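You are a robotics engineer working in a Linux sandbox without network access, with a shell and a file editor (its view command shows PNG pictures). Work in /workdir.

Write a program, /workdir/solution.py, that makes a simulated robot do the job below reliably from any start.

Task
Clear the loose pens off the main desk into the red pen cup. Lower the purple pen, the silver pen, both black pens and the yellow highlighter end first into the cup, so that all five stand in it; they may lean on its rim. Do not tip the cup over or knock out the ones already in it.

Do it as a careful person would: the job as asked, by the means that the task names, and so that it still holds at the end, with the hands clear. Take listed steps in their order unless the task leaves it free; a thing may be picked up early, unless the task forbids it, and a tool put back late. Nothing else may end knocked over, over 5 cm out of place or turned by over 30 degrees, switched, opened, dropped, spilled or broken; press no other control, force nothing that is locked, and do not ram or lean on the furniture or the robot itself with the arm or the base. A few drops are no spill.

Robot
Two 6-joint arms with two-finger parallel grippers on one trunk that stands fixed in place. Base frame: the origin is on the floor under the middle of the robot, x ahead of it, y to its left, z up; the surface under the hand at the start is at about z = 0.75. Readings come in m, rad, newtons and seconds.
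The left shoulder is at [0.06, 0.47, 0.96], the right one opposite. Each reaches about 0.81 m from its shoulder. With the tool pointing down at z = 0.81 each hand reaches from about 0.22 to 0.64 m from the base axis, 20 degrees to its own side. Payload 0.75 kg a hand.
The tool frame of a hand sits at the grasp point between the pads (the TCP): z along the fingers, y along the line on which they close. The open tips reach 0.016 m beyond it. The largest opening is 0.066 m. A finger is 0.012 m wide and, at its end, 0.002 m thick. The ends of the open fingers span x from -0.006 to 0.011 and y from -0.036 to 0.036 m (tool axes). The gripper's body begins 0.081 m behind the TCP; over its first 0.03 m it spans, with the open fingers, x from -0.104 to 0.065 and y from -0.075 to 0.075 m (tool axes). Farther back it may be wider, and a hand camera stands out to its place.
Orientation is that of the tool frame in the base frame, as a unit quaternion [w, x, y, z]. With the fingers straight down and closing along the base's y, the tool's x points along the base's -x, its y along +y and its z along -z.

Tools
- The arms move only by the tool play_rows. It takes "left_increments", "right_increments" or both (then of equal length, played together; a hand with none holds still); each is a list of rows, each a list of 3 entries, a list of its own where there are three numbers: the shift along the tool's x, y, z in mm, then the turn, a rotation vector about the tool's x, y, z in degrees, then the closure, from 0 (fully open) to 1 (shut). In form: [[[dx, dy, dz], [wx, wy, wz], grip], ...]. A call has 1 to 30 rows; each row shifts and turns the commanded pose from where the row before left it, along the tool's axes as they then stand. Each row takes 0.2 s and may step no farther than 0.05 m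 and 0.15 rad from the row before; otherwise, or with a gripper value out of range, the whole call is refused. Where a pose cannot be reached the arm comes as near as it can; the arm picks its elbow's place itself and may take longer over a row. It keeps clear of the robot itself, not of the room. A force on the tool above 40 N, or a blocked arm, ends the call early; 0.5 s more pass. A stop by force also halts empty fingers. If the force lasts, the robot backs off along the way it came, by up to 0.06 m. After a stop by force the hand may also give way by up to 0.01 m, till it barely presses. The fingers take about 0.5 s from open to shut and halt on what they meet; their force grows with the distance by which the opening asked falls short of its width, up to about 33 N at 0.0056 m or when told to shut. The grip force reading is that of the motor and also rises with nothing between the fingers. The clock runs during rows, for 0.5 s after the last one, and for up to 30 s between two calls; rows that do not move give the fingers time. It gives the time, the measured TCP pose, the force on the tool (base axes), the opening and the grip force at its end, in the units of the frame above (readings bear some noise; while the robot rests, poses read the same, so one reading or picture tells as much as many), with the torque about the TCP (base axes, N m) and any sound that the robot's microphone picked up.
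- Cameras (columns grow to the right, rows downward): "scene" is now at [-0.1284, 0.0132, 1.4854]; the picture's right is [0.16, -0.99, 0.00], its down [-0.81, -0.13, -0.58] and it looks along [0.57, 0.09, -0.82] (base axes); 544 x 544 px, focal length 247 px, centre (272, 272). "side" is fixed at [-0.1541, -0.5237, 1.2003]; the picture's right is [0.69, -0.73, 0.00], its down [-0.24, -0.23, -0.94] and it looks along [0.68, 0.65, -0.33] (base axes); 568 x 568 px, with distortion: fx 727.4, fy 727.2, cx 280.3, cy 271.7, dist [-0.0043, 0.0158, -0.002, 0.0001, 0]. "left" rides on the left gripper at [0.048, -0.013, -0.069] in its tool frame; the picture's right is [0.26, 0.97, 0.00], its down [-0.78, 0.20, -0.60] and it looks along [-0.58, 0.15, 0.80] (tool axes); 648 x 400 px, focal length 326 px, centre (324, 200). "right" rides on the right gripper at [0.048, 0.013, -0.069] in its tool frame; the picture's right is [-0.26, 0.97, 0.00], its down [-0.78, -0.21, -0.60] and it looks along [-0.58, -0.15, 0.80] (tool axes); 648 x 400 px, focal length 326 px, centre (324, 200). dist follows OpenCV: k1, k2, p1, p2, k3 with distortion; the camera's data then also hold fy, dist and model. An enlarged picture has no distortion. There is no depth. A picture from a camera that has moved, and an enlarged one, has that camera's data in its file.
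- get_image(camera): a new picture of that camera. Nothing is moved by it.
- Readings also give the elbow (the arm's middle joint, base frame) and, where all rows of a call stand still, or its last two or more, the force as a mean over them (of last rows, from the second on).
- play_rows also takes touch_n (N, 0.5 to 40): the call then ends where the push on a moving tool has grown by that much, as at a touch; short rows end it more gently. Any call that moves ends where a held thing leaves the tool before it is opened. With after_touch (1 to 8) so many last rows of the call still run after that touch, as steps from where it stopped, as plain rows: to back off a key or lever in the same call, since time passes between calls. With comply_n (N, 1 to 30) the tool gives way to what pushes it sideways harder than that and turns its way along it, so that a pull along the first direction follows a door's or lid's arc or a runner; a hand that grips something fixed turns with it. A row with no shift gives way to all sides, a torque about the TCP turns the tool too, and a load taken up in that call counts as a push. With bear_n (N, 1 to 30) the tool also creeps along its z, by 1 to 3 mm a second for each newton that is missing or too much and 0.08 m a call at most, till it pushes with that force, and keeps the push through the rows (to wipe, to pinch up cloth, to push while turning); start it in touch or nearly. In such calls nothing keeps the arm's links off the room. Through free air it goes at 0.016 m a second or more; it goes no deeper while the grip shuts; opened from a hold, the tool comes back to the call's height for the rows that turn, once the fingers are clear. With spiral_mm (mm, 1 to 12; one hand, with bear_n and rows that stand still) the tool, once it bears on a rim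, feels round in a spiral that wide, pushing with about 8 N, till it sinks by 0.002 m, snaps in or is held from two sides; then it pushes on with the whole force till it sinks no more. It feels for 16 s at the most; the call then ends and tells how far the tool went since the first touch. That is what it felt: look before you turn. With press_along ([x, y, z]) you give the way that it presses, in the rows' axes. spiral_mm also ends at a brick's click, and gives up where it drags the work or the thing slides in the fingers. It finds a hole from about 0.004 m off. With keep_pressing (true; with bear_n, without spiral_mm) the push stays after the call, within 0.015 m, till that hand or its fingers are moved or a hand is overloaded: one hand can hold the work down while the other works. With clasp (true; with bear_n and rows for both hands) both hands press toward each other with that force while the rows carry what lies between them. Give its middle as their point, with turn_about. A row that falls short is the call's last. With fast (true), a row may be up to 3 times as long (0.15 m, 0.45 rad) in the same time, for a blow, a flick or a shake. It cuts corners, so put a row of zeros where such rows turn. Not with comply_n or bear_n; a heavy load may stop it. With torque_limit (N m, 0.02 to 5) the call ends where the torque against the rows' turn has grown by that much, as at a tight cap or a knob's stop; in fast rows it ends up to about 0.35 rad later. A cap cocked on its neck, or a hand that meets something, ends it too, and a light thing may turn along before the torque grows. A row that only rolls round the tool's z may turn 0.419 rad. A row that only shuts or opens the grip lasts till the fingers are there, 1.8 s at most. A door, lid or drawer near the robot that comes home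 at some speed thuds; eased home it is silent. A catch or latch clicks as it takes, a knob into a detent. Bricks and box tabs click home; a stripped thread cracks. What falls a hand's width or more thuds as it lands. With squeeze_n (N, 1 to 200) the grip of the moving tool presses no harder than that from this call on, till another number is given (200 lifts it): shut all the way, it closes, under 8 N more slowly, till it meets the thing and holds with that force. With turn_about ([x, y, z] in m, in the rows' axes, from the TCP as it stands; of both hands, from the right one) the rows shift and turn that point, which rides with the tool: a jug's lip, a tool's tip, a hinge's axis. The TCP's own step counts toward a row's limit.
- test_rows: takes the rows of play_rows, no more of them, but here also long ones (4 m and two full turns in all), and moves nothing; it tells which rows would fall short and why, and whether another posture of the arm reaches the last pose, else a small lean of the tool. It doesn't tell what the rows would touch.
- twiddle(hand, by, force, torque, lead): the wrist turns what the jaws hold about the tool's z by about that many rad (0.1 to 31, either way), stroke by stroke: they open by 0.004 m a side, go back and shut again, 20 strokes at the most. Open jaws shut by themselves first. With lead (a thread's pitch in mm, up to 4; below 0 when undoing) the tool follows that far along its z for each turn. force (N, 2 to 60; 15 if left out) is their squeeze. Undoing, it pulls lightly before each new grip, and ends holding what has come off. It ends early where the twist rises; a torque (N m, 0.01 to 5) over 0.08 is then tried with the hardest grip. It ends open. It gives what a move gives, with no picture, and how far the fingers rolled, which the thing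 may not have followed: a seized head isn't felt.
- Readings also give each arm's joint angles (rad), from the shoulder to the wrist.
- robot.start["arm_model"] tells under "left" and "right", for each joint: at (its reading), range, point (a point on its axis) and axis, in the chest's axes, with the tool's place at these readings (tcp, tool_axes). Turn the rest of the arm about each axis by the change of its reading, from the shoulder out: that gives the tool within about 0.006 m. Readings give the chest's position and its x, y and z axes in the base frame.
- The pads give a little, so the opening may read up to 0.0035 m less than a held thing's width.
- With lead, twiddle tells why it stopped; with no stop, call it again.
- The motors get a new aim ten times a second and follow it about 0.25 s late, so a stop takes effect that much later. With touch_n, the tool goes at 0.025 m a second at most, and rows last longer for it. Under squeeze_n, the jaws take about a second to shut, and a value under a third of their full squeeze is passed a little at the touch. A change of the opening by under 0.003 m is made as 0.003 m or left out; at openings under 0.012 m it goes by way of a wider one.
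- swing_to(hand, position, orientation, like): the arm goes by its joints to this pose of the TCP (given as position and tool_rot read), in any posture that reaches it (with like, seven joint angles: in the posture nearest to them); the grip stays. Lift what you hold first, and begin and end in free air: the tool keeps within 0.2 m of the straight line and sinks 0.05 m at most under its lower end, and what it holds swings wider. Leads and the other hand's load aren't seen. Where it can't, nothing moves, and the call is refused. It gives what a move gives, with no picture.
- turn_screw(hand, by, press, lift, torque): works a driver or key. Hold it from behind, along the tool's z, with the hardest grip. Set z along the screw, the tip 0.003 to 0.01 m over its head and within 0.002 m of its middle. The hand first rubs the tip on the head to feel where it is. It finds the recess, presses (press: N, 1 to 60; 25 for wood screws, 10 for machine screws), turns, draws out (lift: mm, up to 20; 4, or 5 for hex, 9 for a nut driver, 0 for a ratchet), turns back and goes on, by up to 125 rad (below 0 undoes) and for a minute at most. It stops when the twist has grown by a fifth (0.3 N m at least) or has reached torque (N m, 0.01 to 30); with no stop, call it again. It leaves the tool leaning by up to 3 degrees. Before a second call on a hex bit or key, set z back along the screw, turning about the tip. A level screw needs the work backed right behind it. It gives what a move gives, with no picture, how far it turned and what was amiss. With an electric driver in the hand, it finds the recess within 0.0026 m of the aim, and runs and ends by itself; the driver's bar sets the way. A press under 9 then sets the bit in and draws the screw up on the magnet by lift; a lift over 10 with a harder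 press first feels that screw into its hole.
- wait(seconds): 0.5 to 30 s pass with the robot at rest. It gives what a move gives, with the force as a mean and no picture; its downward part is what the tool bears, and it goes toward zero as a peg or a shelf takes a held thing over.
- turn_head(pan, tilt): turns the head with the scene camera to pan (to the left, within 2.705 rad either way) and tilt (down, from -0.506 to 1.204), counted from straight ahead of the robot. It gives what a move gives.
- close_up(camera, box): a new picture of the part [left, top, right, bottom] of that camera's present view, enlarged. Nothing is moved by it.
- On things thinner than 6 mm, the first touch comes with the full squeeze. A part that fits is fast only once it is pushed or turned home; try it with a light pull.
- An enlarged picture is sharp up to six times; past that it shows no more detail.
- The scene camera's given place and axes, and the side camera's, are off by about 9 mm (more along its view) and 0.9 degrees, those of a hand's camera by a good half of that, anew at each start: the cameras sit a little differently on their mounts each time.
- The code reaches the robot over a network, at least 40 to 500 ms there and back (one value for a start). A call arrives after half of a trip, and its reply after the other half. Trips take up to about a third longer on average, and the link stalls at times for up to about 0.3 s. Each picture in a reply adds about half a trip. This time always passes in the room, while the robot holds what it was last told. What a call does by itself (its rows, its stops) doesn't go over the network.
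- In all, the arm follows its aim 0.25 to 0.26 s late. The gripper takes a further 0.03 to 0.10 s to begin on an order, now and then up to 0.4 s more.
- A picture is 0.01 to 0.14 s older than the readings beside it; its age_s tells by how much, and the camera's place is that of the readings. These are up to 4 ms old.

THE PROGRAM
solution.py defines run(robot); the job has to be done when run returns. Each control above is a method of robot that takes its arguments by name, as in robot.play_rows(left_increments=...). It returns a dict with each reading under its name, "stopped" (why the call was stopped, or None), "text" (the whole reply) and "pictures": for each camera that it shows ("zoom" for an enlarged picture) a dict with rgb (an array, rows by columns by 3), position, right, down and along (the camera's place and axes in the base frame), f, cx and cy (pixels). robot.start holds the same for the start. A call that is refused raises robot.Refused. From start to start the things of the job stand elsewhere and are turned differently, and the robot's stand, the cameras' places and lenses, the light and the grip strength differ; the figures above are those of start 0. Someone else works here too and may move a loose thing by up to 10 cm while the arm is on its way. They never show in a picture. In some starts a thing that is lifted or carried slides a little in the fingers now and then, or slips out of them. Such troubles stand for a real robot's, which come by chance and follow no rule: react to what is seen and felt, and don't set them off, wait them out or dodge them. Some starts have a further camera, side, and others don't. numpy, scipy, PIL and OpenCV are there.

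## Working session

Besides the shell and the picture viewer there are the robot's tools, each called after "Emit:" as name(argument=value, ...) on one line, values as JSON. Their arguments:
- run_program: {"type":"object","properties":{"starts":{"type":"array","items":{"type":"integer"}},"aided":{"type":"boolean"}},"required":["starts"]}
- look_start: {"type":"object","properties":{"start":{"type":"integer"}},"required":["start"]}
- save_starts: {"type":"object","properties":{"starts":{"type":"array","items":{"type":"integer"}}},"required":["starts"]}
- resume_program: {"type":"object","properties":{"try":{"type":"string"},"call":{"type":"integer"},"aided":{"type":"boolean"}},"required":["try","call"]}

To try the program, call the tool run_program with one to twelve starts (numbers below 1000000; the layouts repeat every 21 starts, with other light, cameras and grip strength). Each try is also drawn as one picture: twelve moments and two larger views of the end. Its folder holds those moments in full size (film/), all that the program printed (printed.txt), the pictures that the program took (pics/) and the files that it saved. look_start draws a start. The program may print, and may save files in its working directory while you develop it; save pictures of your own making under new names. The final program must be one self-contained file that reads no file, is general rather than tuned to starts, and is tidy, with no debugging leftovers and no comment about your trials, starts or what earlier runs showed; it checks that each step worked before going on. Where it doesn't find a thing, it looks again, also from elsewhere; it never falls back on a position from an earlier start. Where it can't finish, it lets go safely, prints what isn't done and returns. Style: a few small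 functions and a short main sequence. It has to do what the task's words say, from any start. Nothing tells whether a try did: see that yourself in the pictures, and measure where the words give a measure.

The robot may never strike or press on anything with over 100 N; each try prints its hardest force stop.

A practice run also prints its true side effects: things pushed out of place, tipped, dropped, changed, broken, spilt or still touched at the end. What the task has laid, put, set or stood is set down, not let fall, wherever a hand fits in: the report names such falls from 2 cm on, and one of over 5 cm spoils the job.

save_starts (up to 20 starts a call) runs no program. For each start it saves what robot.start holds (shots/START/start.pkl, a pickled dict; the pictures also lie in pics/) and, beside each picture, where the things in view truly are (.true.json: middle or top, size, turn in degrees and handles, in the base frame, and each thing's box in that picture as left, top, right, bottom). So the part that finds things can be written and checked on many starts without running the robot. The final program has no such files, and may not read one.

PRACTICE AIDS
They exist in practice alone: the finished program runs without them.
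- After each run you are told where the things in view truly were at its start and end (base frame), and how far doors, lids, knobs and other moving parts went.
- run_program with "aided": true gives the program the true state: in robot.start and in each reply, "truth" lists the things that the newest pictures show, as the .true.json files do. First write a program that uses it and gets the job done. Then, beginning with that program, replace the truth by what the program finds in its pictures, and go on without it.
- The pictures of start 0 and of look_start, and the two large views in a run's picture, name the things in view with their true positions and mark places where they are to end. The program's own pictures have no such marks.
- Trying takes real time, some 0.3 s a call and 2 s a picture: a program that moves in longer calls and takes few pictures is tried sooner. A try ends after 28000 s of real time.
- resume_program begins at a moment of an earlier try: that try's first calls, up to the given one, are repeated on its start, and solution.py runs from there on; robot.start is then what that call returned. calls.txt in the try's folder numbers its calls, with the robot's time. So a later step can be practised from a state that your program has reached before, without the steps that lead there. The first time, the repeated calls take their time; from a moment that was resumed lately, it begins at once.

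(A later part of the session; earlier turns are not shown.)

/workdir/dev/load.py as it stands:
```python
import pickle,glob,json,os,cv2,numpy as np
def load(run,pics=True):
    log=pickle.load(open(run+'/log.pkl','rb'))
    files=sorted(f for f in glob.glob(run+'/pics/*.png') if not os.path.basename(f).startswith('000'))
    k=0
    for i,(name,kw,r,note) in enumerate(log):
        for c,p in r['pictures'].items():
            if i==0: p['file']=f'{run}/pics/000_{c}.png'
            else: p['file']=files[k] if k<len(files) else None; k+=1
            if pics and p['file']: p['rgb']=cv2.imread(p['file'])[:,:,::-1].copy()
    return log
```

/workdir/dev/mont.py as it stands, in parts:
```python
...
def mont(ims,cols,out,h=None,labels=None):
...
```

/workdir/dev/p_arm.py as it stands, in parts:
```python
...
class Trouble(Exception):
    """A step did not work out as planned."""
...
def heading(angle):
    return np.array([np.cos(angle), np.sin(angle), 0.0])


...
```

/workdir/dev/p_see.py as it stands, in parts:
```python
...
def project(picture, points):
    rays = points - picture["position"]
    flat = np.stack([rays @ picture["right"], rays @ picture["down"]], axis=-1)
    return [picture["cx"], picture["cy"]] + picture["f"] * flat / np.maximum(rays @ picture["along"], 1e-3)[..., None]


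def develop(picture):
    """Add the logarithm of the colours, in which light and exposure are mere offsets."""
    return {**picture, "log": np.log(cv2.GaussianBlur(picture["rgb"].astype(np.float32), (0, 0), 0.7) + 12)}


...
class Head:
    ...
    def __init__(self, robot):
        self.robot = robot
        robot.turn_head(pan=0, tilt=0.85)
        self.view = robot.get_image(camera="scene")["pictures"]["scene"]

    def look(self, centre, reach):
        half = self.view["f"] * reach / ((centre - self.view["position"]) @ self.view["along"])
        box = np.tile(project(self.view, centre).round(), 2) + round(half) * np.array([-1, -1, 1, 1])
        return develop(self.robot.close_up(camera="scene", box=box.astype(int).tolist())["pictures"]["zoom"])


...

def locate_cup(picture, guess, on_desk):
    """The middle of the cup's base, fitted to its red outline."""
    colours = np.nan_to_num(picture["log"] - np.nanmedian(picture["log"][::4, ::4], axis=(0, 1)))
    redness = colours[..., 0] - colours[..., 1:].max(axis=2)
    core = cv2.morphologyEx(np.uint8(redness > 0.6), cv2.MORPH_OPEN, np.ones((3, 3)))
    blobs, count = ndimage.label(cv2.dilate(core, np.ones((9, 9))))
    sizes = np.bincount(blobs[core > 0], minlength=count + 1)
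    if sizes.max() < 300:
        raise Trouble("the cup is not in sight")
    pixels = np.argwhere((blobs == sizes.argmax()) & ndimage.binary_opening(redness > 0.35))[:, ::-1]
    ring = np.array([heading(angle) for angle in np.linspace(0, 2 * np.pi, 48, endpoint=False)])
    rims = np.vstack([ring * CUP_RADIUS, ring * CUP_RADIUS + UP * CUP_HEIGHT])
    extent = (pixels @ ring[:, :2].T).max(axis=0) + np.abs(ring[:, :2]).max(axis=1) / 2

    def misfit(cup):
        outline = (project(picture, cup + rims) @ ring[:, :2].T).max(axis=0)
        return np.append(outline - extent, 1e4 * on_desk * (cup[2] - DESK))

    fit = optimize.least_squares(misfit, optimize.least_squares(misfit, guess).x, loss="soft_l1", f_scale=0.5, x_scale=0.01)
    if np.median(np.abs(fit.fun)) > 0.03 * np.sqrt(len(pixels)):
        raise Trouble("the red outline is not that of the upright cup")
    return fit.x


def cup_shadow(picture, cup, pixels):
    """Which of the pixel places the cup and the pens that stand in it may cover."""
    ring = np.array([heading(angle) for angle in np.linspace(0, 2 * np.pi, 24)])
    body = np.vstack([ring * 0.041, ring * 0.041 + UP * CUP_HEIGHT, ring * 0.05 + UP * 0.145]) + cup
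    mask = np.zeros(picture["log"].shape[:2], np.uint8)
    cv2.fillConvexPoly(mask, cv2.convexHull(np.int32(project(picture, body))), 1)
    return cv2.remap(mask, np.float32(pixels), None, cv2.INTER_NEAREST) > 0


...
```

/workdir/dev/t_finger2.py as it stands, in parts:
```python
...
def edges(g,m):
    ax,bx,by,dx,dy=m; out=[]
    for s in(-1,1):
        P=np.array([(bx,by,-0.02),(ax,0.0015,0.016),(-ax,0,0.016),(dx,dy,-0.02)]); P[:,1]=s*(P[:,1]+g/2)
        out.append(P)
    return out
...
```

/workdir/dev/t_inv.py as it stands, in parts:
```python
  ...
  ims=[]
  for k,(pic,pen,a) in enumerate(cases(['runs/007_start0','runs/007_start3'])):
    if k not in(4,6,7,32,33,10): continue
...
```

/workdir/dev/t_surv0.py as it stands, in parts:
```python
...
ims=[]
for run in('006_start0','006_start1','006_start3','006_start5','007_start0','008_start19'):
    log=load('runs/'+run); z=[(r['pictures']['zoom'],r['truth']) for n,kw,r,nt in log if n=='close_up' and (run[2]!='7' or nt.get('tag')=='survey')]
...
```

```bash
cd /workdir/dev; cat > t_cup.py <<'E'
from t_hand import *
src=open('p_see.py').read(); src=src[src.index('def locate_cup'):src.index('def cup_shadow')]
exec(src.replace('    if np.median(np.abs(fit.fun))','    return fit,pixels,rims\n    if np.median(np.abs(fit.fun))'))
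ims=[]
for run in('006_start0','006_start1','006_start3','006_start5','007_start3','008_start19'):
    log=load('../runs/'+run); z=[(r['pictures']['zoom'],r['truth']) for n,kw,r,nt in log if n=='close_up']
    for k in (0,1):
        pic=develop(z[k][0]); t=[t for t in z[0][1] if t['name']=='pen cup'][0]; tc=t['centre']
        fit,px,rims=locate_cup(pic,np.array([.52,0,.75]),True)
        print(run,k,t['size'],(fit.x-tc)*1e3,len(px),fit.fun[::4].round(1),fit.nfev)
        im=cv2.resize(pic['rgb'][:,:,::-1],None,fx=3,fy=3); uv=project(pic,fit.x+rims)*3
        for u,v in uv.astype(int): cv2.circle(im,(u,v),1,(0,255,0),-1)
        u0,v0=(uv.min(0)-30).clip(0).astype(int); u1,v1=(uv.max(0)+30).astype(int); ims.append(im[v0:v1,u0:u1])
mont(ims,6,'../v/a.png',350)
E
python3 t_cup.py
```

```text
006_start0 0 [0.076, 0.074, 0.09] [ 83.048  20.732 -45.01 ] 898 [ 4.8  1.2  3.9  7.4  5.3  1.   0.1 16.  30.5 37.9 33.7 21.6 -0.1] 24
006_start0 1 [0.076, 0.074, 0.09] [ -1.403  15.253 -45.011] 9336 [ 0.6  4.2  1.4  0.1 -0.4  2.   3.1  0.1  0.5  1.6  1.9 -1.1 -0.1] 6
006_start1 0 [0.076, 0.074, 0.09] [  5.893 -10.75  -45.009] 2461 [ 6.   1.7  0.3  0.4  1.9  6.1  0.3  1.2  1.   0.8  0.1  1.4 -0.1] 5
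006_start1 1 [0.076, 0.074, 0.09] [  5.697 -10.692 -45.003] 10222 [ 4.6 -0.1 -0.5 -0.1  1.4  6.1 -0.5  0.8  0.7 -0.3 -1.2  0.7 -0. ] 5
006_start3 0 [0.076, 0.074, 0.09] [-11.687   4.195 -45.012] 2272 [ 1.7  6.7  1.2  1.6  1.6  5.8  1.2  3.1  5.6  6.8  5.6  4.  -0.1] 14
006_start3 1 [0.076, 0.074, 0.09] [-18.342   4.125 -45.024] 9488 [ 0.7 11.7  2.8  0.8  0.9  4.5  2.5  2.9  4.5  4.7  3.7  2.6 -0.2] 11
006_start5 0 [0.076, 0.074, 0.09] [  8.214   3.387 -45.008] 2507 [ 1.4  1.8  0.   0.6  0.6  4.7  1.7  1.3  0.1  1.1  0.9  0.7 -0.1] 5
006_start5 1 [0.076, 0.074, 0.09] [  7.786   2.735 -45.009] 9579 [ 0.   1.9  0.1  0.2  0.   3.2  1.1  0.9 -0.7  1.5  0.5  0.4 -0.1] 5
007_start3 0 [0.076, 0.074, 0.09] [-10.876   3.883 -45.012] 2292 [ 1.9  6.7  1.2  1.6  1.7  6.1  1.6  3.   5.9  6.6  6.3  4.6 -0.1] 15
007_start3 1 [0.076, 0.074, 0.09] [-18.055   3.953 -45.133] 42442 [ 0.7 25.2  7.   0.9  0.9  8.3  4.4  5.4  8.8  9.2  7.9  4.6 -1.3] 12
008_start19 0 [0.076, 0.074, 0.09] [ 27.931  10.639 -44.994] 6672 [ 1.4  0.7 -1.2 -2.  -1.3  2.7 -0.6 -0.3 -0.6 -0.1 -0.2 -0.5  0.1] 4
008_start19 1 [0.076, 0.074, 0.09] [ 27.448   9.811 -45.006] 4765 [ 0.6  4.5  0.1 -0.9  0.3  9.2 12.8  3.9 -0.6 -0.2  0.1  0.9 -0.1] 8
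```

View /workdir/v/a.png

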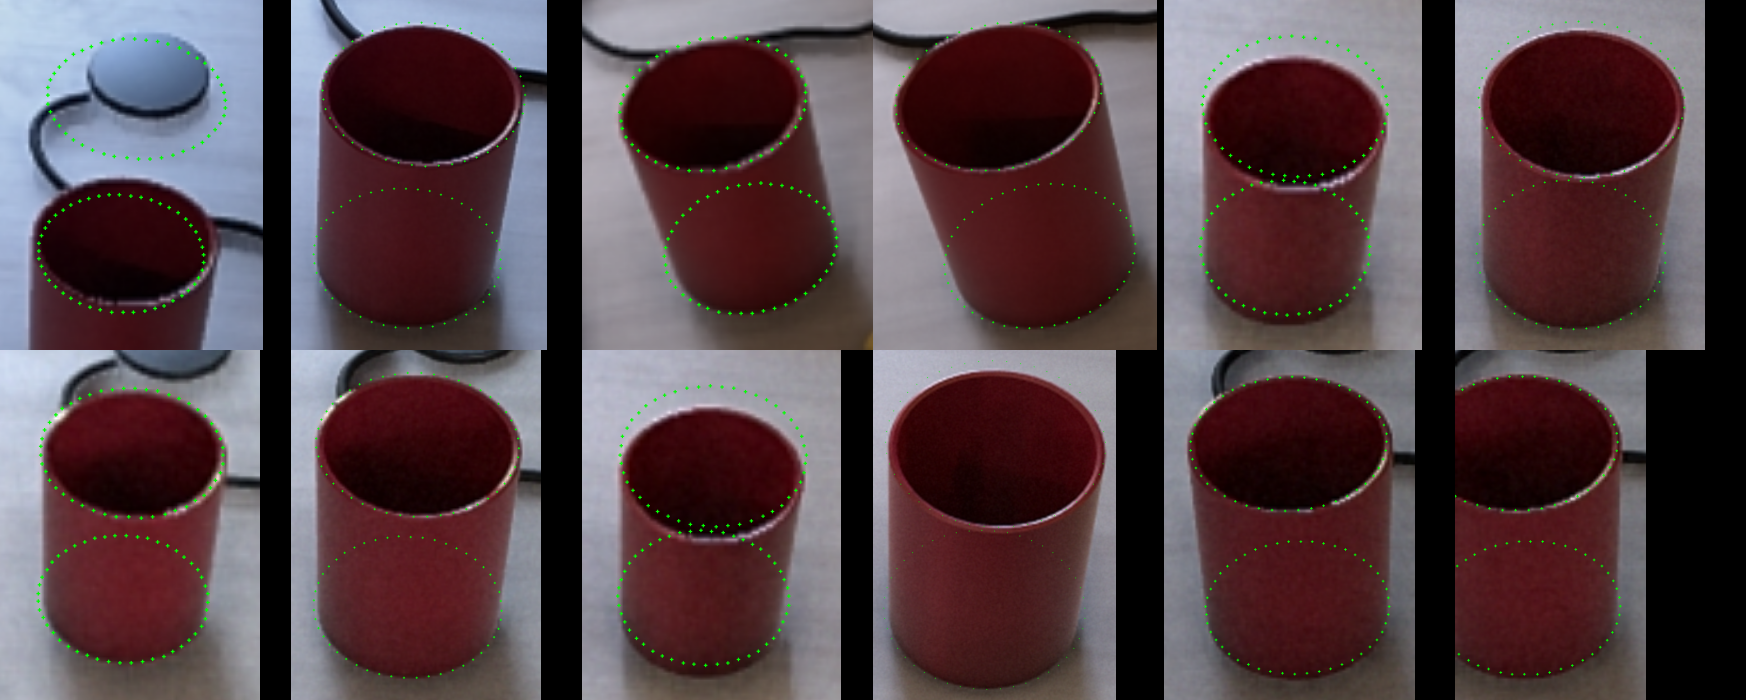

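```bash
cd /workdir/dev; python3 - <<'E'
s=open('p_see.py').read()
a=s.index('def locate_cup'); b=s.index('    ring = np.array([heading(angle) for angle in np.linspace(0, 2 * np.pi, 48')
new='''def red_pixels(picture):
    """The pixel places of the largest red thing, out to its glossy edges."""
    excess = picture["log"][..., :1] - picture["log"][..., 1:]
    core = ndimage.binary_opening(excess.min(axis=2) > 0.5, iterations=2)
    blobs, count = ndimage.label(ndimage.binary_dilation(core, iterations=6))
    sizes = np.bincount(blobs[core], minlength=count + 1)
    if sizes.max() < 300:
        raise Trouble("the cup is not in sight")
    away = ndimage.distance_transform_edt(~core | (blobs != sizes.argmax())) / np.sqrt(sizes.max())
    excess = excess - np.nanmedian(excess[(away > 0.15) & (away < 0.5)], axis=0)
    return np.argwhere(ndimage.binary_opening((excess > [0.33, 0.25]).all(axis=2)) & (away < 0.15))[:, ::-1]


def locate_cup(picture, guess, on_desk):
    """The middle of the cup's base, fitted to its red outline."""
    pixels = red_pixels(picture)
'''
s=s[:a]+new+s[b:]
open('p_see.py','w').write(s)
E
python3 t_cup.py
```

```text
006_start0 0 [0.076, 0.074, 0.09] [ -1.841  15.481 -45.004] 2768 [ 0.3  1.8  0.7  0.3 -0.2  1.5  1.9 -0.1  0.   1.5  0.9 -0.7 -0. ] 4
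006_start0 1 [0.076, 0.074, 0.09] [ -1.518  15.591 -45.008] 9839 [ 0.2  3.2  1.1  0.1 -0.3  1.7  3.5  0.  -0.2  1.6  1.5 -1.4 -0.1] 5
006_start1 0 [0.076, 0.074, 0.09] [  6.222 -11.131 -45.003] 3045 [ 2.2  0.2 -0.5  0.2  0.6  2.3  0.1  0.6  0.2  0.  -0.4  0.6 -0. ] 4
006_start1 1 [0.076, 0.074, 0.09] [  5.666 -10.722 -45.002] 10561 [ 2.6 -0.  -0.7 -0.1  1.4  4.6 -0.6  0.7  0.7 -0.4 -1.1  0.5 -0. ] 5
006_start3 0 [0.076, 0.074, 0.09] [-18.597   4.041 -45.012] 3031 [ 0.4  2.8  1.3  1.2  0.7  1.6  1.6  1.2  2.1  2.4  1.9  1.3 -0.1] 5
006_start3 1 [0.076, 0.074, 0.09] [-18.537   4.014 -45.024] 10605 [ 0.9  5.2  1.6  1.   0.9  2.2  2.4  2.2  3.7  4.5  3.4  2.1 -0.2] 10
006_start5 0 [0.076, 0.074, 0.09] [  8.093   2.968 -45.003] 2823 [ 0.7  1.2 -0.3 -0.3  0.1  1.5  1.4  0.7 -0.6 -0.   0.5  0.4 -0. ] 5
006_start5 1 [0.076, 0.074, 0.09] [  7.785   2.71  -45.007] 9935 [ 0.1  1.9  0.2  0.2 -0.3  2.   1.1  0.9 -0.7  0.5  0.4  0.3 -0.1] 5
007_start3 0 [0.076, 0.074, 0.09] [-18.602   4.442 -45.012] 3085 [ 1.   2.9  1.1  1.6  0.6  1.7  1.5  1.6  2.2  2.7  1.9  1.1 -0.1] 5
007_start3 1 [0.076, 0.074, 0.09] [-18.177   3.926 -45.132] 48531 [ 0.7  8.4  2.5  1.1  1.   3.9  4.4  4.8  8.3  8.9  7.3  4.1 -1.3] 11
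008_start19 0 [0.076, 0.074, 0.09] [ 27.908  10.356 -44.988] 7340 [-1.3 -0.2 -1.6 -2.  -1.9 -0.3 -1.9 -1.1 -1.2 -1.1 -0.6 -0.8  0.1] 5
008_start19 1 [0.076, 0.074, 0.09] [ 26.874   8.89  -44.996] 6577 [-0.6  1.7 -0.  -1.5 -2.  -0.5 11.9  2.5 -2.3 -1.6 -0.6  0.1  0. ] 5
```

View /workdir/v/a.png

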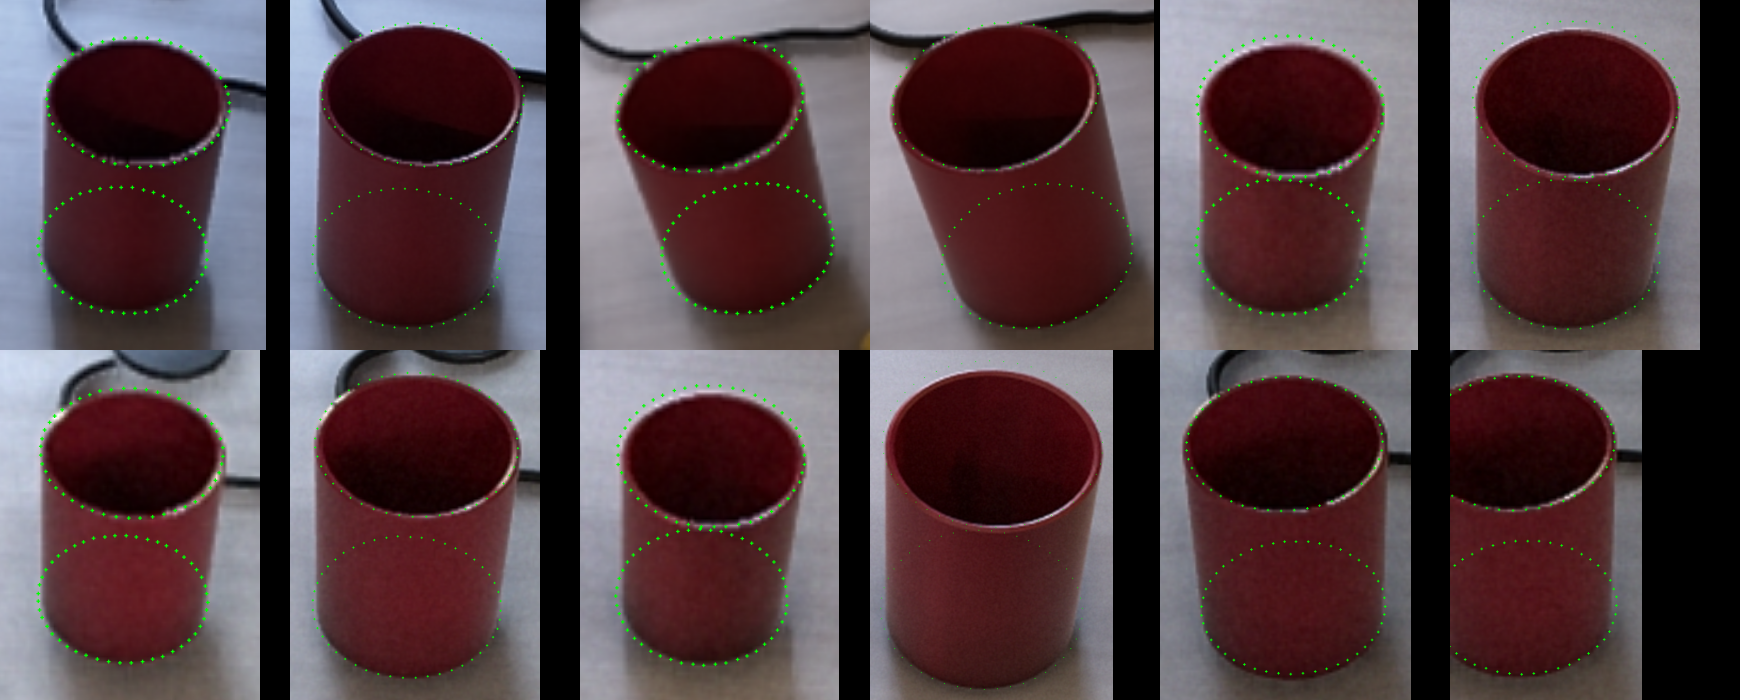

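```bash
cd /workdir/dev; sed -i 's/> 0.03 \* np.sqrt(len(pixels))/> 0.05 * np.sqrt(len(pixels))/' p_see.py; cat > ../build.sh <<'E'
#!/bin/sh
cd /workdir/dev; cat p_arm.py p_plan.py p_see.py p_job.py "$@" > ../solution.py; python3 -c "import ast;ast.parse(open('../solution.py').read())"
E
chmod +x ../build.sh; ../build.sh d_truth.py logger.py
```

```text
(no output)
```

Emit:
run_program(starts=[2,4,7,9], aided=true)

```text
start 2: the program ran to its end; ended at 273 s after 187 calls; force stops 0; side effects: none; picture: runs/009_start2/film.png
truly, at the start (base frame, m): pen middle [0.642, 0.196, 0.755], turned -4.0 degrees; red pen cup top [0.544, 0.029, 0.753], turned -50.0 degrees; pen middle [0.476, 0.125, 0.755], turned 4.0 degrees; pen middle [0.615, -0.175, 0.755], turned -174.0 degrees; pen cup middle [0.544, 0.029, 0.795], turned -50.0 degrees; pen middle [0.603, -0.223, 0.755], turned -7.0 degrees; highlighter middle [0.57, -0.08, 0.757], turned -143.0 degrees; cable tray box middle [0.515, 0.398, 0.771], turned -91.0 degrees
truly, at the end (base frame, m): pen middle [0.644, 0.2, 0.755], turned -16.0 degrees; red pen cup top [0.544, 0.029, 0.753], turned -50.0 degrees; pen middle [0.476, 0.125, 0.755], turned 4.0 degrees; pen middle [0.615, -0.175, 0.755], turned -174.0 degrees; pen cup middle [0.544, 0.029, 0.795], turned -50.0 degrees; pen middle [0.603, -0.223, 0.755], turned -7.0 degrees; highlighter middle [0.57, -0.08, 0.757], turned -143.0 degrees; cable tray box middle [0.515, 0.398, 0.771], turned -91.0 degrees; cat figure middle [0.74, 0.445, 0.797], turned -90.0 degrees; desk bowl middle [0.74, 0.455, 0.785], turned -90.0 degrees; monitor lead middle [0.765, -0.157, 0.782]

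start 4: the program ran to its end; ended at 330 s after 207 calls; force stops 0; side effects: none; picture: runs/009_start4/film.png
truly, at the start (base frame, m): pen middle [0.518, 0.114, 0.755], turned 108.0 degrees; red pen cup top [0.446, -0.021, 0.753], turned -150.0 degrees; pen middle [0.411, 0.078, 0.755], turned -154.0 degrees; pen middle [0.424, -0.195, 0.755], turned -9.0 degrees; pen cup middle [0.446, -0.021, 0.795], turned -150.0 degrees; pen middle [0.395, -0.258, 0.755], turned -162.0 degrees; highlighter middle [0.382, -0.123, 0.757], turned 21.0 degrees; cable tray box middle [0.415, 0.348, 0.771], turned -91.0 degrees
truly, at the end (base frame, m): pen middle [0.605, 0.141, 0.755], turned 105.0 degrees; red pen cup top [0.446, -0.021, 0.753], turned -150.0 degrees; pen middle [0.411, 0.078, 0.755], turned -154.0 degrees; pen middle [0.424, -0.195, 0.755], turned -9.0 degrees; pen cup middle [0.446, -0.021, 0.795], turned -150.0 degrees; pen middle [0.395, -0.258, 0.755], turned -162.0 degrees; highlighter middle [0.382, -0.123, 0.757], turned 21.0 degrees; cat figure middle [0.64, 0.395, 0.797], turned -90.0 degrees; desk bowl middle [0.64, 0.405, 0.785], turned -90.0 degrees; cable tray box middle [0.415, 0.348, 0.771], turned -91.0 degrees; monitor arm elbow middle [0.708, -0.535, 1.02], turned to 0.0 degrees (shut -30.0, open 20.0); monitor lead middle [0.665, -0.207, 0.782]; desk monitor middle [0.817, -0.369, 1.023], turned to 0.0 degrees (shut -25.0, open 25.0); wipes tub lid middle [0.98, 0.4, 0.936], turned -90.0 degrees
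truly, parts that move: monitor arm elbow turns from -30 (shut) to 20 (open) degrees: 0 at the start, 0 to 0 on the way, 0 at the end; desk monitor turns from -25 (shut) to 25 (open) degrees: 0 at the start, 0 to 0 on the way, 0 at the end

start 7: the program ran to its end; ended at 242 s after 166 calls; force stops 1, the hardest at 40 N; side effects: none; picture: runs/009_start7/film.png
truly, at the start (base frame, m): pen middle [0.401, 0.139, 0.755], turned 172.0 degrees; red pen cup top [0.412, -0.024, 0.753], turned -74.0 degrees; pen middle [0.462, 0.104, 0.755], turned 2.0 degrees; pen middle [0.519, -0.167, 0.755], turned -116.0 degrees; pen cup middle [0.412, -0.024, 0.795], turned -74.0 degrees; pen middle [0.419, -0.315, 0.755], turned 101.0 degrees; highlighter middle [0.392, -0.137, 0.757], turned 44.0 degrees; cable tray box middle [0.415, 0.348, 0.771], turned -91.0 degrees
truly, at the end (base frame, m): pen middle [0.406, 0.117, 0.755], turned 173.0 degrees; red pen cup top [0.412, -0.024, 0.753], turned -74.0 degrees; pen middle [0.463, 0.097, 0.755], turned -1.0 degrees; pen middle [0.519, -0.167, 0.755], turned -116.0 degrees; pen cup middle [0.412, -0.024, 0.795], turned -74.0 degrees; pen middle [0.419, -0.315, 0.755], turned 101.0 degrees; highlighter middle [0.392, -0.137, 0.757], turned 44.0 degrees; cable tray box middle [0.415, 0.348, 0.771], turned -91.0 degrees; monitor arm elbow middle [0.708, -0.535, 1.02], turned to 0.0 degrees (shut -30.0, open 20.0); monitor lead middle [0.665, -0.207, 0.782]; cat figure middle [0.64, 0.395, 0.797], turned -90.0 degrees; desk monitor middle [0.817, -0.369, 1.023], turned to 0.0 degrees (shut -25.0, open 25.0); desk bowl middle [0.64, 0.405, 0.785], turned -90.0 degrees
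truly, parts that move: monitor arm elbow turns from -30 (shut) to 20 (open) degrees: 0 at the start, 0 to 0 on the way, 0 at the end; desk monitor turns from -25 (shut) to 25 (open) degrees: 0 at the start, 0 to 0 on the way, 0 at the end

start 9: the program ran to its end; ended at 329 s after 192 calls; force stops 0; side effects: none; picture: runs/009_start9/film.png
truly, at the start (base frame, m): pen middle [0.551, 0.173, 0.755], turned 165.0 degrees; red pen cup top [0.487, 0.025, 0.753], turned -20.0 degrees; pen middle [0.422, 0.1, 0.755], turned -172.0 degrees; pen middle [0.425, -0.154, 0.755], turned 5.0 degrees; pen cup middle [0.487, 0.025, 0.795], turned -20.0 degrees; pen middle [0.482, -0.212, 0.755], turned -18.0 degrees; highlighter middle [0.472, -0.093, 0.757], turned -152.0 degrees; cable tray box middle [0.465, 0.398, 0.771], turned -91.0 degrees
truly, at the end (base frame, m): pen middle [0.5, 0.021, 0.815], turned 10.0 degrees; red pen cup top [0.487, 0.025, 0.753], turned -20.0 degrees; pen middle [0.505, 0.037, 0.82], turned -7.0 degrees; pen middle [0.425, -0.154, 0.755], turned 5.0 degrees; pen cup middle [0.487, 0.025, 0.795], turned -20.0 degrees; pen middle [0.484, -0.211, 0.755], turned -18.0 degrees; highlighter middle [0.472, -0.093, 0.757], turned -152.0 degrees; cable tray box middle [0.465, 0.398, 0.771], turned -91.0 degrees; monitor lead middle [0.715, -0.157, 0.782]; cat figure middle [0.69, 0.445, 0.797], turned -90.0 degrees; keyboard middle [0.805, -0.255, 0.761], turned 90.0 degrees; desk bowl middle [0.69, 0.455, 0.785], turned -90.0 degrees; monitor arm elbow middle [0.758, -0.485, 1.02], turned to 0.0 degrees (shut -30.0, open 20.0)
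truly, parts that move: monitor arm elbow turns from -30 (shut) to 20 (open) degrees: 0 at the start, 0 to 0 on the way, 0 at the end
```

```bash
cd /workdir; for s in 2 4 7 9; do echo == $s; head -c 4500 runs/009_start$s/dbg.txt; done
```

```text
== 2
SURVEY t 5.7 cup [0.52  0.015 0.75 ] [('purple', [0.618, 0.182]), ('silver', [0.452, 0.111]), ('black', [0.591, -0.189]), ('black', [0.579, -0.237]), ('yellow', [0.546, -0.094])]
   true cup [0.544, 0.029, 0.795] -50.0 0 []
PLAN purple left stub 21 tilt 30 roll 7 at [0.548 0.187 0.755] az -4 cost 4.8
   pic 7 trace 0.54 end True d [ 3. 29.] yaw -0 z 0.7550
   pic 8 trace 0.43 end True d [11.  2.] yaw -0 z 0.7550
   pic 9 trace 0.40 end True d [ 0. -3.] yaw -0 z 0.7579
  !pick call 20 pic 9: stopped in row 3 (left hand): the held thing left the tool; the commanded pose is now the measured one
TROUBLE stopped in row 3 (left hand): the held thing left the tool; the commanded pose is now the measured one
SURVEY t 33.4 cup [0.52  0.015 0.75 ] [('purple', [0.62, 0.181]), ('silver', [0.452, 0.111]), ('black', [0.591, -0.189]), ('black', [0.579, -0.237]), ('yellow', [0.546, -0.094])]
   true cup [0.544, 0.029, 0.795] -50.0 0 []
PLAN purple left stub 21 tilt 30 roll 7 at [0.55  0.188 0.755] az -6 cost 5.1
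   pic 16 trace 0.54 end True d [ 3. 30.] yaw -0 z 0.7550
   pic 17 trace 0.46 end True d [10.  2.] yaw -0 z 0.7550
   pic 18 trace 0.38 end True d [ 1. -1.] yaw -0 z 0.7580
  !pick call 40 pic 18: the fingers did not close on the pen
TROUBLE the fingers did not close on the pen
SURVEY t 60.8 cup [0.52  0.015 0.75 ] [('purple', [0.622, 0.184]), ('silver', [0.452, 0.111]), ('black', [0.591, -0.189]), ('black', [0.579, -0.237]), ('yellow', [0.546, -0.094])]
   true cup [0.544, 0.029, 0.795] -50.0 0 []
PLAN purple left stub 21 tilt 10 roll 0 at [0.552 0.194 0.755] az -8 cost 5.4
   pic 25 trace 0.90 end True d [12. 15.] yaw 2 z 0.7550
   pic 26 trace 0.87 end True d [5. 3.] yaw -0 z 0.7550
   pic 27 trace 0.66 end True d [4. 2.] yaw -0 z 0.7553
   picked gap 0.009
  !insert call 61 pic 27: it found no way there; nothing moved
TROUBLE it found no way there; nothing moved
SURVEY t 98.5 cup [0.52  0.015 0.75 ] [('purple', [0.622, 0.182]), ('silver', [0.452, 0.111]), ('black', [0.591, -0.189]), ('black', [0.579, -0.237]), ('yellow', [0.546, -0.094])]
   true cup [0.544, 0.029, 0.795] -50.0 0 []
PLAN purple left stub 21 tilt 10 roll 0 at [0.552 0.192 0.755] az -8 cost 5.4
   pic 34 trace 0.89 end True d [12. 15.] yaw 2 z 0.7550
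   pic 35 trace 0.89 end True d [6. 3.] yaw -0 z 0.7550
   pic 36 trace 0.69 end True d [2. 3.] yaw -0 z 0.7552
   picked gap 0.009
  !insert call 85 pic 36: it found no way there; nothing moved
TROUBLE it found no way there; nothing moved
SURVEY t 136.3 cup [0.52  0.015 0.75 ] [('purple', [0.621, 0.181]), ('silver', [0.452, 0.111]), ('black', [0.591, -0.189]), ('black', [0.579, -0.237]), ('yellow', [0.546, -0.094])]
   true cup [0.544, 0.029, 0.795] -50.0 0 []
PLAN purple left stub 21 tilt 10 roll 0 at [0.551 0.191 0.755] az -8 cost 5.4
   pic 43 trace 0.90 end True d [11. 15.] yaw 2 z 0.7550
   pic 44 trace 0.86 end True d [6. 3.] yaw -0 z 0.7550
   pic 45 trace 0.69 end True d [3. 3.] yaw -0 z 0.7550
   picked gap 0.009
  !insert call 109 pic 45: it found no way there; nothing moved
TROUBLE it found no way there; nothing moved
SURVEY t 173.9 cup [0.52  0.015 0.75 ] [('purple', [0.62, 0.179]), ('silver', [0.452, 0.111]), ('black', [0.591, -0.189]), ('black', [0.579, -0.237]), ('yellow', [0.546, -0.094])]
   true cup [0.544, 0.029, 0.795] -50.0 0 []
PLAN purple left stub 21 tilt 30 roll 7 at [0.55  0.189 0.755] az -8 cost 5.4
   pic 52 trace 0.57 end True d [ 2. 31.] yaw -0 z 0.7550
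   pic 53 trace 0.50 end True d [10.  1.] yaw 2 z 0.7550
   pic 54 trace 0.48 end True d [ 0. -2.] yaw -0 z 0.7576
  !pick call 132 pic 54: the fingers did not close on the pen
TROUBLE the fingers did not close on the pen
SURVEY t 201.5 cup [0.52  0.015 0.75 ] [('purple', [0.622, 0.19]), ('silver', [0.452, 0.111]), ('black', [0.591, -0.189]), ('black', [0.579, -0.237]), ('yellow', [0.546, -0.094])]
   true cup [0.544, 0.029, 0.795] -50.0 0 []
PLAN purple left stub 21 tilt 10 roll 0 at [0.554 0.207 0.755] az -14 cost 5.3
   pic 61 trace 0.88 end True d [11. 16.] yaw 2 z 0.7550
   pic 62 trace 0.86 end True d [5. 3.] yaw -0 z 0.7550
   pic 63 trace 0.73 end True d [3. 3.] yaw -0 z 0.7555
   picked gap 0.009
  !insert call 153 pic 63: it found no way there; nothing moved
TROUBLE it found no way there; nothing moved
SURVEY t 238.9 cup [0.52  0.015 0.75 ] [('purple', [0.621, 0.188]), ('silver', [0.452, 0.111]), ('black', [0.591, -0.189]), ('black', [0.579, -0.237]), ('yellow', [0.546, -0.094])]
   true cup [0.544, 0.029, 0.795] -50.0 == 4
SURVEY t 10.4 cup [ 0.45  -0.014  0.75 ] [('purple', [0.522, 0.121]), ('silver', [0.415, 0.085]), ('black', [0.428, -0.188]), ('black', [0.399, -0.251]), ('yellow', [0.386, -0.116])]
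   true cup [0.446, -0.021, 0.795] -150.0 0 []
PLAN purple left stub 21 tilt 20 roll 0 at [0.5   0.187 0.755] az -72 cost 4.5
   pic 7 trace 0.98 end True d [ 7. -3.] yaw -0 z 0.7550
   pic 8 trace 0.98 end True d [-1. -1.] yaw -0 z 0.7550
   pic 9 trace 0.96 end True d [-2. -1.] yaw -0 z 0.7573
   picked gap 0.0091
  !insert call 23 pic 9: it found no way there; nothing moved
TROUBLE it found no way there; nothing moved
SURVEY t 48.2 cup [ 0.45  -0.014  0.75 ] [('purple', [0.519, 0.128]), ('silver', [0.415, 0.085]), ('black', [0.428, -0.188]), ('black', [0.399, -0.251]), ('yellow', [0.386, -0.116])]
   true cup [0.446, -0.021, 0.795] -150.0 0 []
PLAN purple left stub 21 tilt 20 roll 0 at [0.497 0.194 0.755] az -72 cost 5.0
   pic 16 trace 0.97 end True d [ 8. -3.] yaw -0 z 0.7550
   pic 17 trace 0.98 end True d [-2. -1.] yaw -0 z 0.7550
   pic 18 trace 0.96 end True d [-1. -1.] yaw -0 z 0.7570
   picked gap 0.0091
  !insert call 47 pic 18: it found no way there; nothing moved
TROUBLE it found no way there; nothing moved
SURVEY t 87.2 cup [ 0.45  -0.014  0.75 ] [('purple', [0.518, 0.137]), ('silver', [0.415, 0.085]), ('black', [0.428, -0.188]), ('black', [0.399, -0.251]), ('yellow', [0.386, -0.116])]
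   true cup [0.446, -0.021, 0.795] -150.0 0 []
PLAN purple left stub 21 tilt 10 roll 0 at [0.496 0.203 0.755] az -72 cost 5.2
   pic 25 trace 0.96 end True d [10. -4.] yaw -0 z 0.7550
   pic 26 trace 0.96 end True d [-1. -1.] yaw -0 z 0.7550
   pic 27 trace 0.96 end True d [-2.  0.] yaw -0 z 0.7562
   picked gap 0.0091
   pic 29 held d [  1. -26.  40.] tip [-15. -26. 193.] axis [-0.11  0.05 -0.99] err [-15. -38.  41.] true foot 0.902
  !insert call 75 pic 29: out of reach
TROUBLE out of reach
SURVEY t 135.3 cup [ 0.45  -0.014  0.75 ] [('purple', [0.518, 0.141]), ('silver', [0.415, 0.085]), ('black', [0.428, -0.188]), ('black', [0.399, -0.251]), ('yellow', [0.386, -0.116])]
   true cup [0.446, -0.021, 0.795] -150.0 0 []
PLAN purple left stub 33 tilt 20 roll 0 at [0.496 0.207 0.755] az -72 cost 6.1
   pic 36 trace 0.98 end True d [ 7. -3.] yaw -0 z 0.7550
   pic 37 trace 0.98 end True d [-0. -1.] yaw -0 z 0.7550
   pic 38 trace 0.95 end True d [-1. -1.] yaw -0 z 0.7573
   picked gap 0.0091
  !insert call 99 pic 38: it found no way there; nothing moved
TROUBLE it found no way there; nothing moved
SURVEY t 175.0 cup [ 0.45  -0.014  0.75 ] [('purple', [0.517, 0.146]), ('silver', [0.415, 0.085]), ('black', [0.428, -0.188]), ('black', [0.399, -0.251]), ('yellow', [0.386, -0.116])]
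   true cup [0.446, -0.021, 0.795] -150.0 0 []
PLAN purple left stub 33 tilt 10 roll 0 at [0.496 0.212 0.755] az -73 cost 6.4
   pic 45 trace 0.98 end True d [ 9. -4.] yaw -0 z 0.7550
   pic 46 trace 0.94 end False d [-1. -1.] yaw -0 z 0.7550
   pic 47 trace 0.93 end False d [-2. -0.] yaw -0 z 0.7561
   picked gap 0.0091
   pic 49 held d [14.  7. 65.] tip [  1.   6. 218.] axis [-0.15 -0.   -0.99] err [-1. -1. 63.] true foot 0.904
  !sight_held call 130 pic 51: the red outline is not that of the upright cup
  !insert call 130 pic 51: the red outline is not that of the upright cup
TROUBLE the red outline is not that of the upright cup
SURVEY t 225.4 cup [ 0.45  -0.014  0.75 ] [('purple', [0.518, 0.15]), ('silver', [0.415, 0.085]), ('black', [0.428, -0.188]), ('black', [0.399, -0.251]), ('yellow', [0.386, -0.116])]
   true cup [0.446, -0.021, 0.795] -150.0 0 []
PLAN purple left stub 33 tilt 10 roll 0 at [0.497 0.217 0.755] az -73 cost 6.9
   pic 58 trace 0.97 end True d [ 9. -4.] yaw -0 z 0.7550
   pic 59 trace 0.94 end True d [-0. -1.] yaw -0 z 0.7550
   pic 60 trace 0.94 end False d [-1. -0.] yaw -0 z 0.7558
   picked gap 0.0091
   pic 62 held d [6. 7. 4.] tip [ -7.   8. 157.] axis [-0.13 -0.   -0.99] err [-10.  -2.   3.] true foot 0.903
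  !insert call 158 pic 62: out of reach
TROUBLE out of reach
SURVEY t 273.5 cup [ 0.45  -0.014  0.75 ] [('purple', [0.522, 0.155]), ('silver', [0.415, 0.085]), ('black', [0.428, -0.188]), ('black', [0.399, -0.251]), ('yellow', [0.386, -0.116])]
   true cup [0.446, -0.021, 0.795] -150.0 0 []
PLAN purple left stub 21 tilt 20 roll 0 at [0.501 0.222 0.755] az -73 cost 7.8
   pic 69 trace 0.98 end True d [ 8. -4.] yaw -0 z 0.7550
   pic 70 trace 0.01 end False d [-16.   3.] yaw -5 z 0.7550
  !sight_lying call 177 pic 70: the pen is not where it== 7
SURVEY t 10.2 cup [ 0.415 -0.014  0.75 ] [('purple', [0.404, 0.149]), ('silver', [0.465, 0.114]), ('black', [0.522, -0.157]), ('black', [0.422, -0.305]), ('yellow', [0.395, -0.127])]
   true cup [0.412, -0.024, 0.795] -74.0 0 []
PLAN purple left stub 21 tilt 30 roll 0 at [0.335 0.159 0.755] az -8 cost 3.8
   pic 7 trace 0.66 end True d [  2. -26.] yaw -3 z 0.7550
   pic 8 trace 0.79 end True d [-5.  2.] yaw -0 z 0.7550
   pic 9 trace 0.43 end True d [-7.  0.] yaw -0 z 0.7638
  !pick call 22 pic 9: the fingers did not close on the pen
TROUBLE the fingers did not close on the pen
SURVEY t 38.0 cup [ 0.415 -0.014  0.75 ] [('purple', [0.405, 0.148]), ('silver', [0.465, 0.114]), ('black', [0.522, -0.157]), ('black', [0.422, -0.305]), ('yellow', [0.395, -0.127])]
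   true cup [0.412, -0.024, 0.795] -74.0 0 []
PLAN purple left stub 21 tilt 30 roll 0 at [0.336 0.158 0.755] az -8 cost 3.8
   pic 16 trace 0.66 end True d [  2. -25.] yaw -5 z 0.7550
   pic 17 trace 0.78 end True d [-5.  3.] yaw -0 z 0.7550
   pic 18 trace 0.45 end True d [-7. -1.] yaw -0 z 0.7636
  !pick call 42 pic 18: the fingers did not close on the pen
TROUBLE the fingers did not close on the pen
SURVEY t 67.3 cup [ 0.415 -0.014  0.75 ] [('purple', [0.406, 0.146]), ('silver', [0.465, 0.114]), ('black', [0.522, -0.157]), ('black', [0.422, -0.305]), ('yellow', [0.395, -0.127])]
   true cup [0.412, -0.024, 0.795] -74.0 0 []
PLAN purple left stub 21 tilt 30 roll 0 at [0.337 0.156 0.755] az -8 cost 3.8
   pic 25 trace 0.63 end True d [  2. -25.] yaw -3 z 0.7550
   pic 26 trace 0.81 end True d [-5.  2.] yaw -0 z 0.7550
   pic 27 trace 0.46 end True d [-7. -1.] yaw -0 z 0.7647
  !pick call 62 pic 27: the fingers did not close on the pen
TROUBLE the fingers did not close on the pen
SURVEY t 96.6 cup [ 0.415 -0.014  0.75 ] [('purple', [0.406, 0.138]), ('silver', [0.465, 0.114]), ('black', [0.522, -0.157]), ('black', [0.422, -0.305]), ('yellow', [0.395, -0.127])]
   true cup [0.412, -0.024, 0.795] -74.0 0 []
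PLAN purple left stub 21 tilt 30 roll 0 at [0.337 0.149 0.755] az -9 cost 3.8
   pic 34 trace 0.66 end True d [  2. -26.] yaw -3 z 0.7550
   pic 35 trace 0.93 end True d [-4.  2.] yaw -0 z 0.7550
   pic 36 trace 0.61 end True d [-8. -1.] yaw -0 z 0.7644
  !pick call 82 pic 36: stopped in row 1 (left hand): the force on the tool passed its limit at 40 N (the readings are from after the 
TROUBLE stopped in row 1 (left hand): the force on the tool passed its limit at 40 N (the readings are from after the stop); the commanded pose is now the measured one
SURVEY t 125.5 cup [ 0.415 -0.014  0.75 ] [('purple', [0.406, 0.132]), ('silver', [0.465, 0.112]), ('black', [0.522, -0.157]), ('black', [0.422, -0.305]), ('yellow', [0.395, -0.127])]
   true cup [0.412, -0.024, 0.795] -74.0 0 []
PLAN purple left stub 21 tilt 30 roll 0 at [0.337 0.142 0.755] az -8 cost 3.6
   pic 43 trace 0.58 end True d [  3. -28.] yaw -0 z 0.7550
   pic 44 trace 0.77 end True d [-5.  5.] yaw -2 z 0.7550
   pic 45 trace 0.53 end True d [-7. -1.] yaw -3 z 0.7635
  !pick call 103 pic 45: stopped in row 1 (left hand): the held thing left the tool; the commanded pose is now the measured one
TROUBLE stopped in row 1 (left hand): the held thing left the tool; the commanded pose is now the measured one
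SURVEY t 156.1 cup [ 0.415 -0.014  0.75 ] [('purple', [0.407, 0.131]), ('silver', [0.466, 0.11]), ('black', [0.522, -0.157]), ('black', [0.422, -0.305]), ('yellow', [0.395, -0.127])]
   true cup [0.412, -0.024, 0.795] -74.0 0 []
PLAN purple left stub 21 tilt 30 roll 0 at [0.338 0.141 0.755] az -8 cost 3.6
   pic 52 trace 0.59 end True d [  3. -27.] yaw -2 z 0.7550
   pic 53 trace 0.76 end True d [-5.  2.] yaw -0 z 0.7550
   pic 54 trace 0.52 end True d [-7. -0.] yaw -3 z 0.7642
  !pick call 123 pic 54: the fingers did not close on the pen
TROUBLE the fingers did not close on the pen
SURVEY t 185.6 cup [ 0.415 -0.014  0.75 ] [('purple', [0.408, 0.129]), ('silver', [0.466, 0.11]), ('black', [0.522, -0.157]), ('black', [0.422, -0.305]), ('yellow', [0.395, -0.127])]
   true cup [0.412, -0.024, 0.795] -74.0 0 []
PLAN purple left stub 21 tilt 30 roll 0 at [0.339 0.138 0.755] az -7 cost 3.6
   pic 61 trace 0.61 end True d [  2. -26.] yaw -2 z 0.7550
   pic 62 trace 0.79 end True d [-5.  3.] yaw -0 z 0.7550
   pic 63 trace 0.56 end True d [-6. -0.] yaw -5 z 0.7635
  !pick call 143 pic 63: stopped in row 3 (left hand): the held thing left the tool; the commanded pose is now the measured one
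TROUBLE stopped in row 3 (l== 9
SURVEY t 9.9 cup [0.48  0.015 0.75 ] [('purple', [0.544, 0.163]), ('silver', [0.415, 0.09]), ('black', [0.418, -0.164]), ('black', [0.475, -0.222]), ('yellow', [0.465, -0.103])]
   true cup [0.487, 0.025, 0.795] -20.0 0 []
PLAN purple left stub 21 tilt 20 roll 0 at [0.477 0.182 0.755] az -15 cost 4.5
   pic 7 trace 0.95 end True d [-1. 15.] yaw -0 z 0.7550
   pic 8 trace 0.91 end True d [2. 2.] yaw -0 z 0.7550
   pic 9 trace 0.64 end True d [-1. -1.] yaw -0 z 0.7591
  !pick call 21 pic 9: the fingers did not close on the pen
TROUBLE the fingers did not close on the pen
SURVEY t 39.6 cup [0.48  0.016 0.75 ] [('purple', [0.548, 0.17]), ('silver', [0.415, 0.091]), ('black', [0.418, -0.163]), ('black', [0.475, -0.221]), ('yellow', [0.465, -0.102])]
   true cup [0.487, 0.025, 0.795] -20.0 0 []
PLAN purple left stub 21 tilt 20 roll 0 at [0.482 0.19  0.755] az -17 cost 4.7
   pic 16 trace 0.95 end True d [-2. 15.] yaw -0 z 0.7550
   pic 17 trace 0.93 end True d [1. 2.] yaw -0 z 0.7550
   pic 18 trace 0.68 end True d [0. 0.] yaw -0 z 0.7599
  !pick call 41 pic 18: the fingers did not close on the pen
TROUBLE the fingers did not close on the pen
SURVEY t 72.3 cup [0.48  0.016 0.75 ] [('purple', [0.553, 0.18]), ('silver', [0.415, 0.091]), ('black', [0.418, -0.163]), ('black', [0.475, -0.221]), ('yellow', [0.465, -0.102])]
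   true cup [0.487, 0.025, 0.795] -20.0 0 []
PLAN purple left stub 21 tilt 10 roll 7 at [0.486 0.2   0.755] az -17 cost 6.1
   pic 25 trace 0.96 end True d [-2. 12.] yaw -0 z 0.7550
   pic 26 trace 0.96 end True d [2. 2.] yaw -0 z 0.7550
   pic 27 trace 0.83 end True d [0. 3.] yaw -2 z 0.7562
  !pick call 62 pic 27: stopped in row 7 (left hand): the held thing left the tool; the commanded pose is now the measured one
TROUBLE stopped in row 7 (left hand): the held thing left the tool; the commanded pose is now the measured one
SURVEY t 105.9 cup [0.48  0.016 0.75 ] [('purple', [0.538, 0.188]), ('silver', [0.415, 0.091]), ('black', [0.418, -0.163]), ('black', [0.475, -0.221]), ('yellow', [0.465, -0.102])]
   true cup [0.487, 0.025, 0.795] -20.0 0 []
PLAN purple left stub 21 tilt 10 roll 7 at [0.471 0.205 0.755] az -14 cost 7.3
   pic 34 trace 0.97 end True d [-1. 12.] yaw -0 z 0.7550
   pic 35 trace 0.96 end True d [2. 2.] yaw -0 z 0.7550
   pic 36 trace 0.75 end True d [1. 1.] yaw -0 z 0.7564
   picked gap 0.008
   pic 38 held d [-16. -15.  -9.] tip [-29. -14. 142.] axis [-0.17  0.   -0.99] err [-6.  1. -1.] true foot 0.892
   pic 40 held d [-2. -0.  2.] tip [-13.   1. 154.] axis [-0.21  0.01 -0.98] err [-8. -0.  2.] true foot 0.9
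   released 0.004276157908181702 [([4.0, 1.0], [0.754, 0.892])]
SURVEY t 168.4 cup [0.481 0.015 0.75 ] [('silver', [0.416, 0.09]), ('black', [0.419, -0.164]), ('black', [0.476, -0.222]), ('yellow', [0.466, -0.103])]
   true cup [0.487, 0.025, 0.795] -20.0 0 [([11.0, 0.0], [0.754, 0.875])]
PLAN silver left stub 21 tilt 30 roll 0 at [0.346 0.081 0.755] az 8 cost 3.7
   pic 49 trace 0.43 end True d [ 4. 19.] yaw -5 z 0.7550
   pic 50 trace 0.39 end True d [ 2. -0.] yaw -3 z 0.7550
   pic 51 trace 0.42 end True d [-1. -1.] yaw -5 z 0.7603
  !pick call 116 pic 51: the fingers did not close on the pen
TROUBLE the fingers did not close on the pen
SURVEY t 202.9 cup [0.481 0.015 0.75 ] [('silver', [0.39, 0.089]), ('black', [0.419, -0.164]), ('black', [0.476, -0.222]), ('yellow', [0.466, -0.103])]
   true cup [0.487, 0.025, 0.795] -20.0 0 [([11.0, 0.0], [0.754, 0.875])]
PLAN silver left stub 21 tilt 30 roll 0 at [0.32  0.08  0.755] az 8 cost 3.6
   pic 58 trace 0.53 end True d [ 5. 21.] yaw -6 z 0.7550
   pic 59 trace 0.52 end True d [ 3. -1.] yaw -3 z 0.7550
   pic 60 trace 0.59 end True d [-2. -1.] yaw -5 z 0.7623
  !pick call 136 pic 60: the fingers did not close on the pen
TROUBLE the fingers did not close on the pen
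SURVEY t 237.2 cup [0.481 0.015 0.75 ] [('silver', [0.386, 0.094]), ('black', [0.419, -0.164]), ('black', [0.476, -0.222]), ('yellow', [0.466, -0.103])]
   true cup [0.487, 0.025, 0.795] -20.0 0 [([11.0, 0.0], [0.754, 0.875])]
PLAN silver left stub 21 tilt 30 roll 0 at [0.325 0.059 0.755] az 30 cost 3.7
   pic 67 trace 0.91 end True d [10. 14.] yaw -2 z 0.7550
   pic 68 trace 0.85 end True d [ 3. -1.] yaw -0 z 0.7550
   pic 69 trace 0.64 end True d [0. 0.] yaw -0 z 0.7548
   picked gap 0.0092
   pic 71 held d [-13. -13. -11.] tip [-25. -13. 142.] axis [-0.15  0.   -0.99] err [-6.  1. -3.] true foot 0.894
   pic 73 held d [-1.  1.  2.] tip [-13.   2. 155.] axis [-0.21  0.   -0
```

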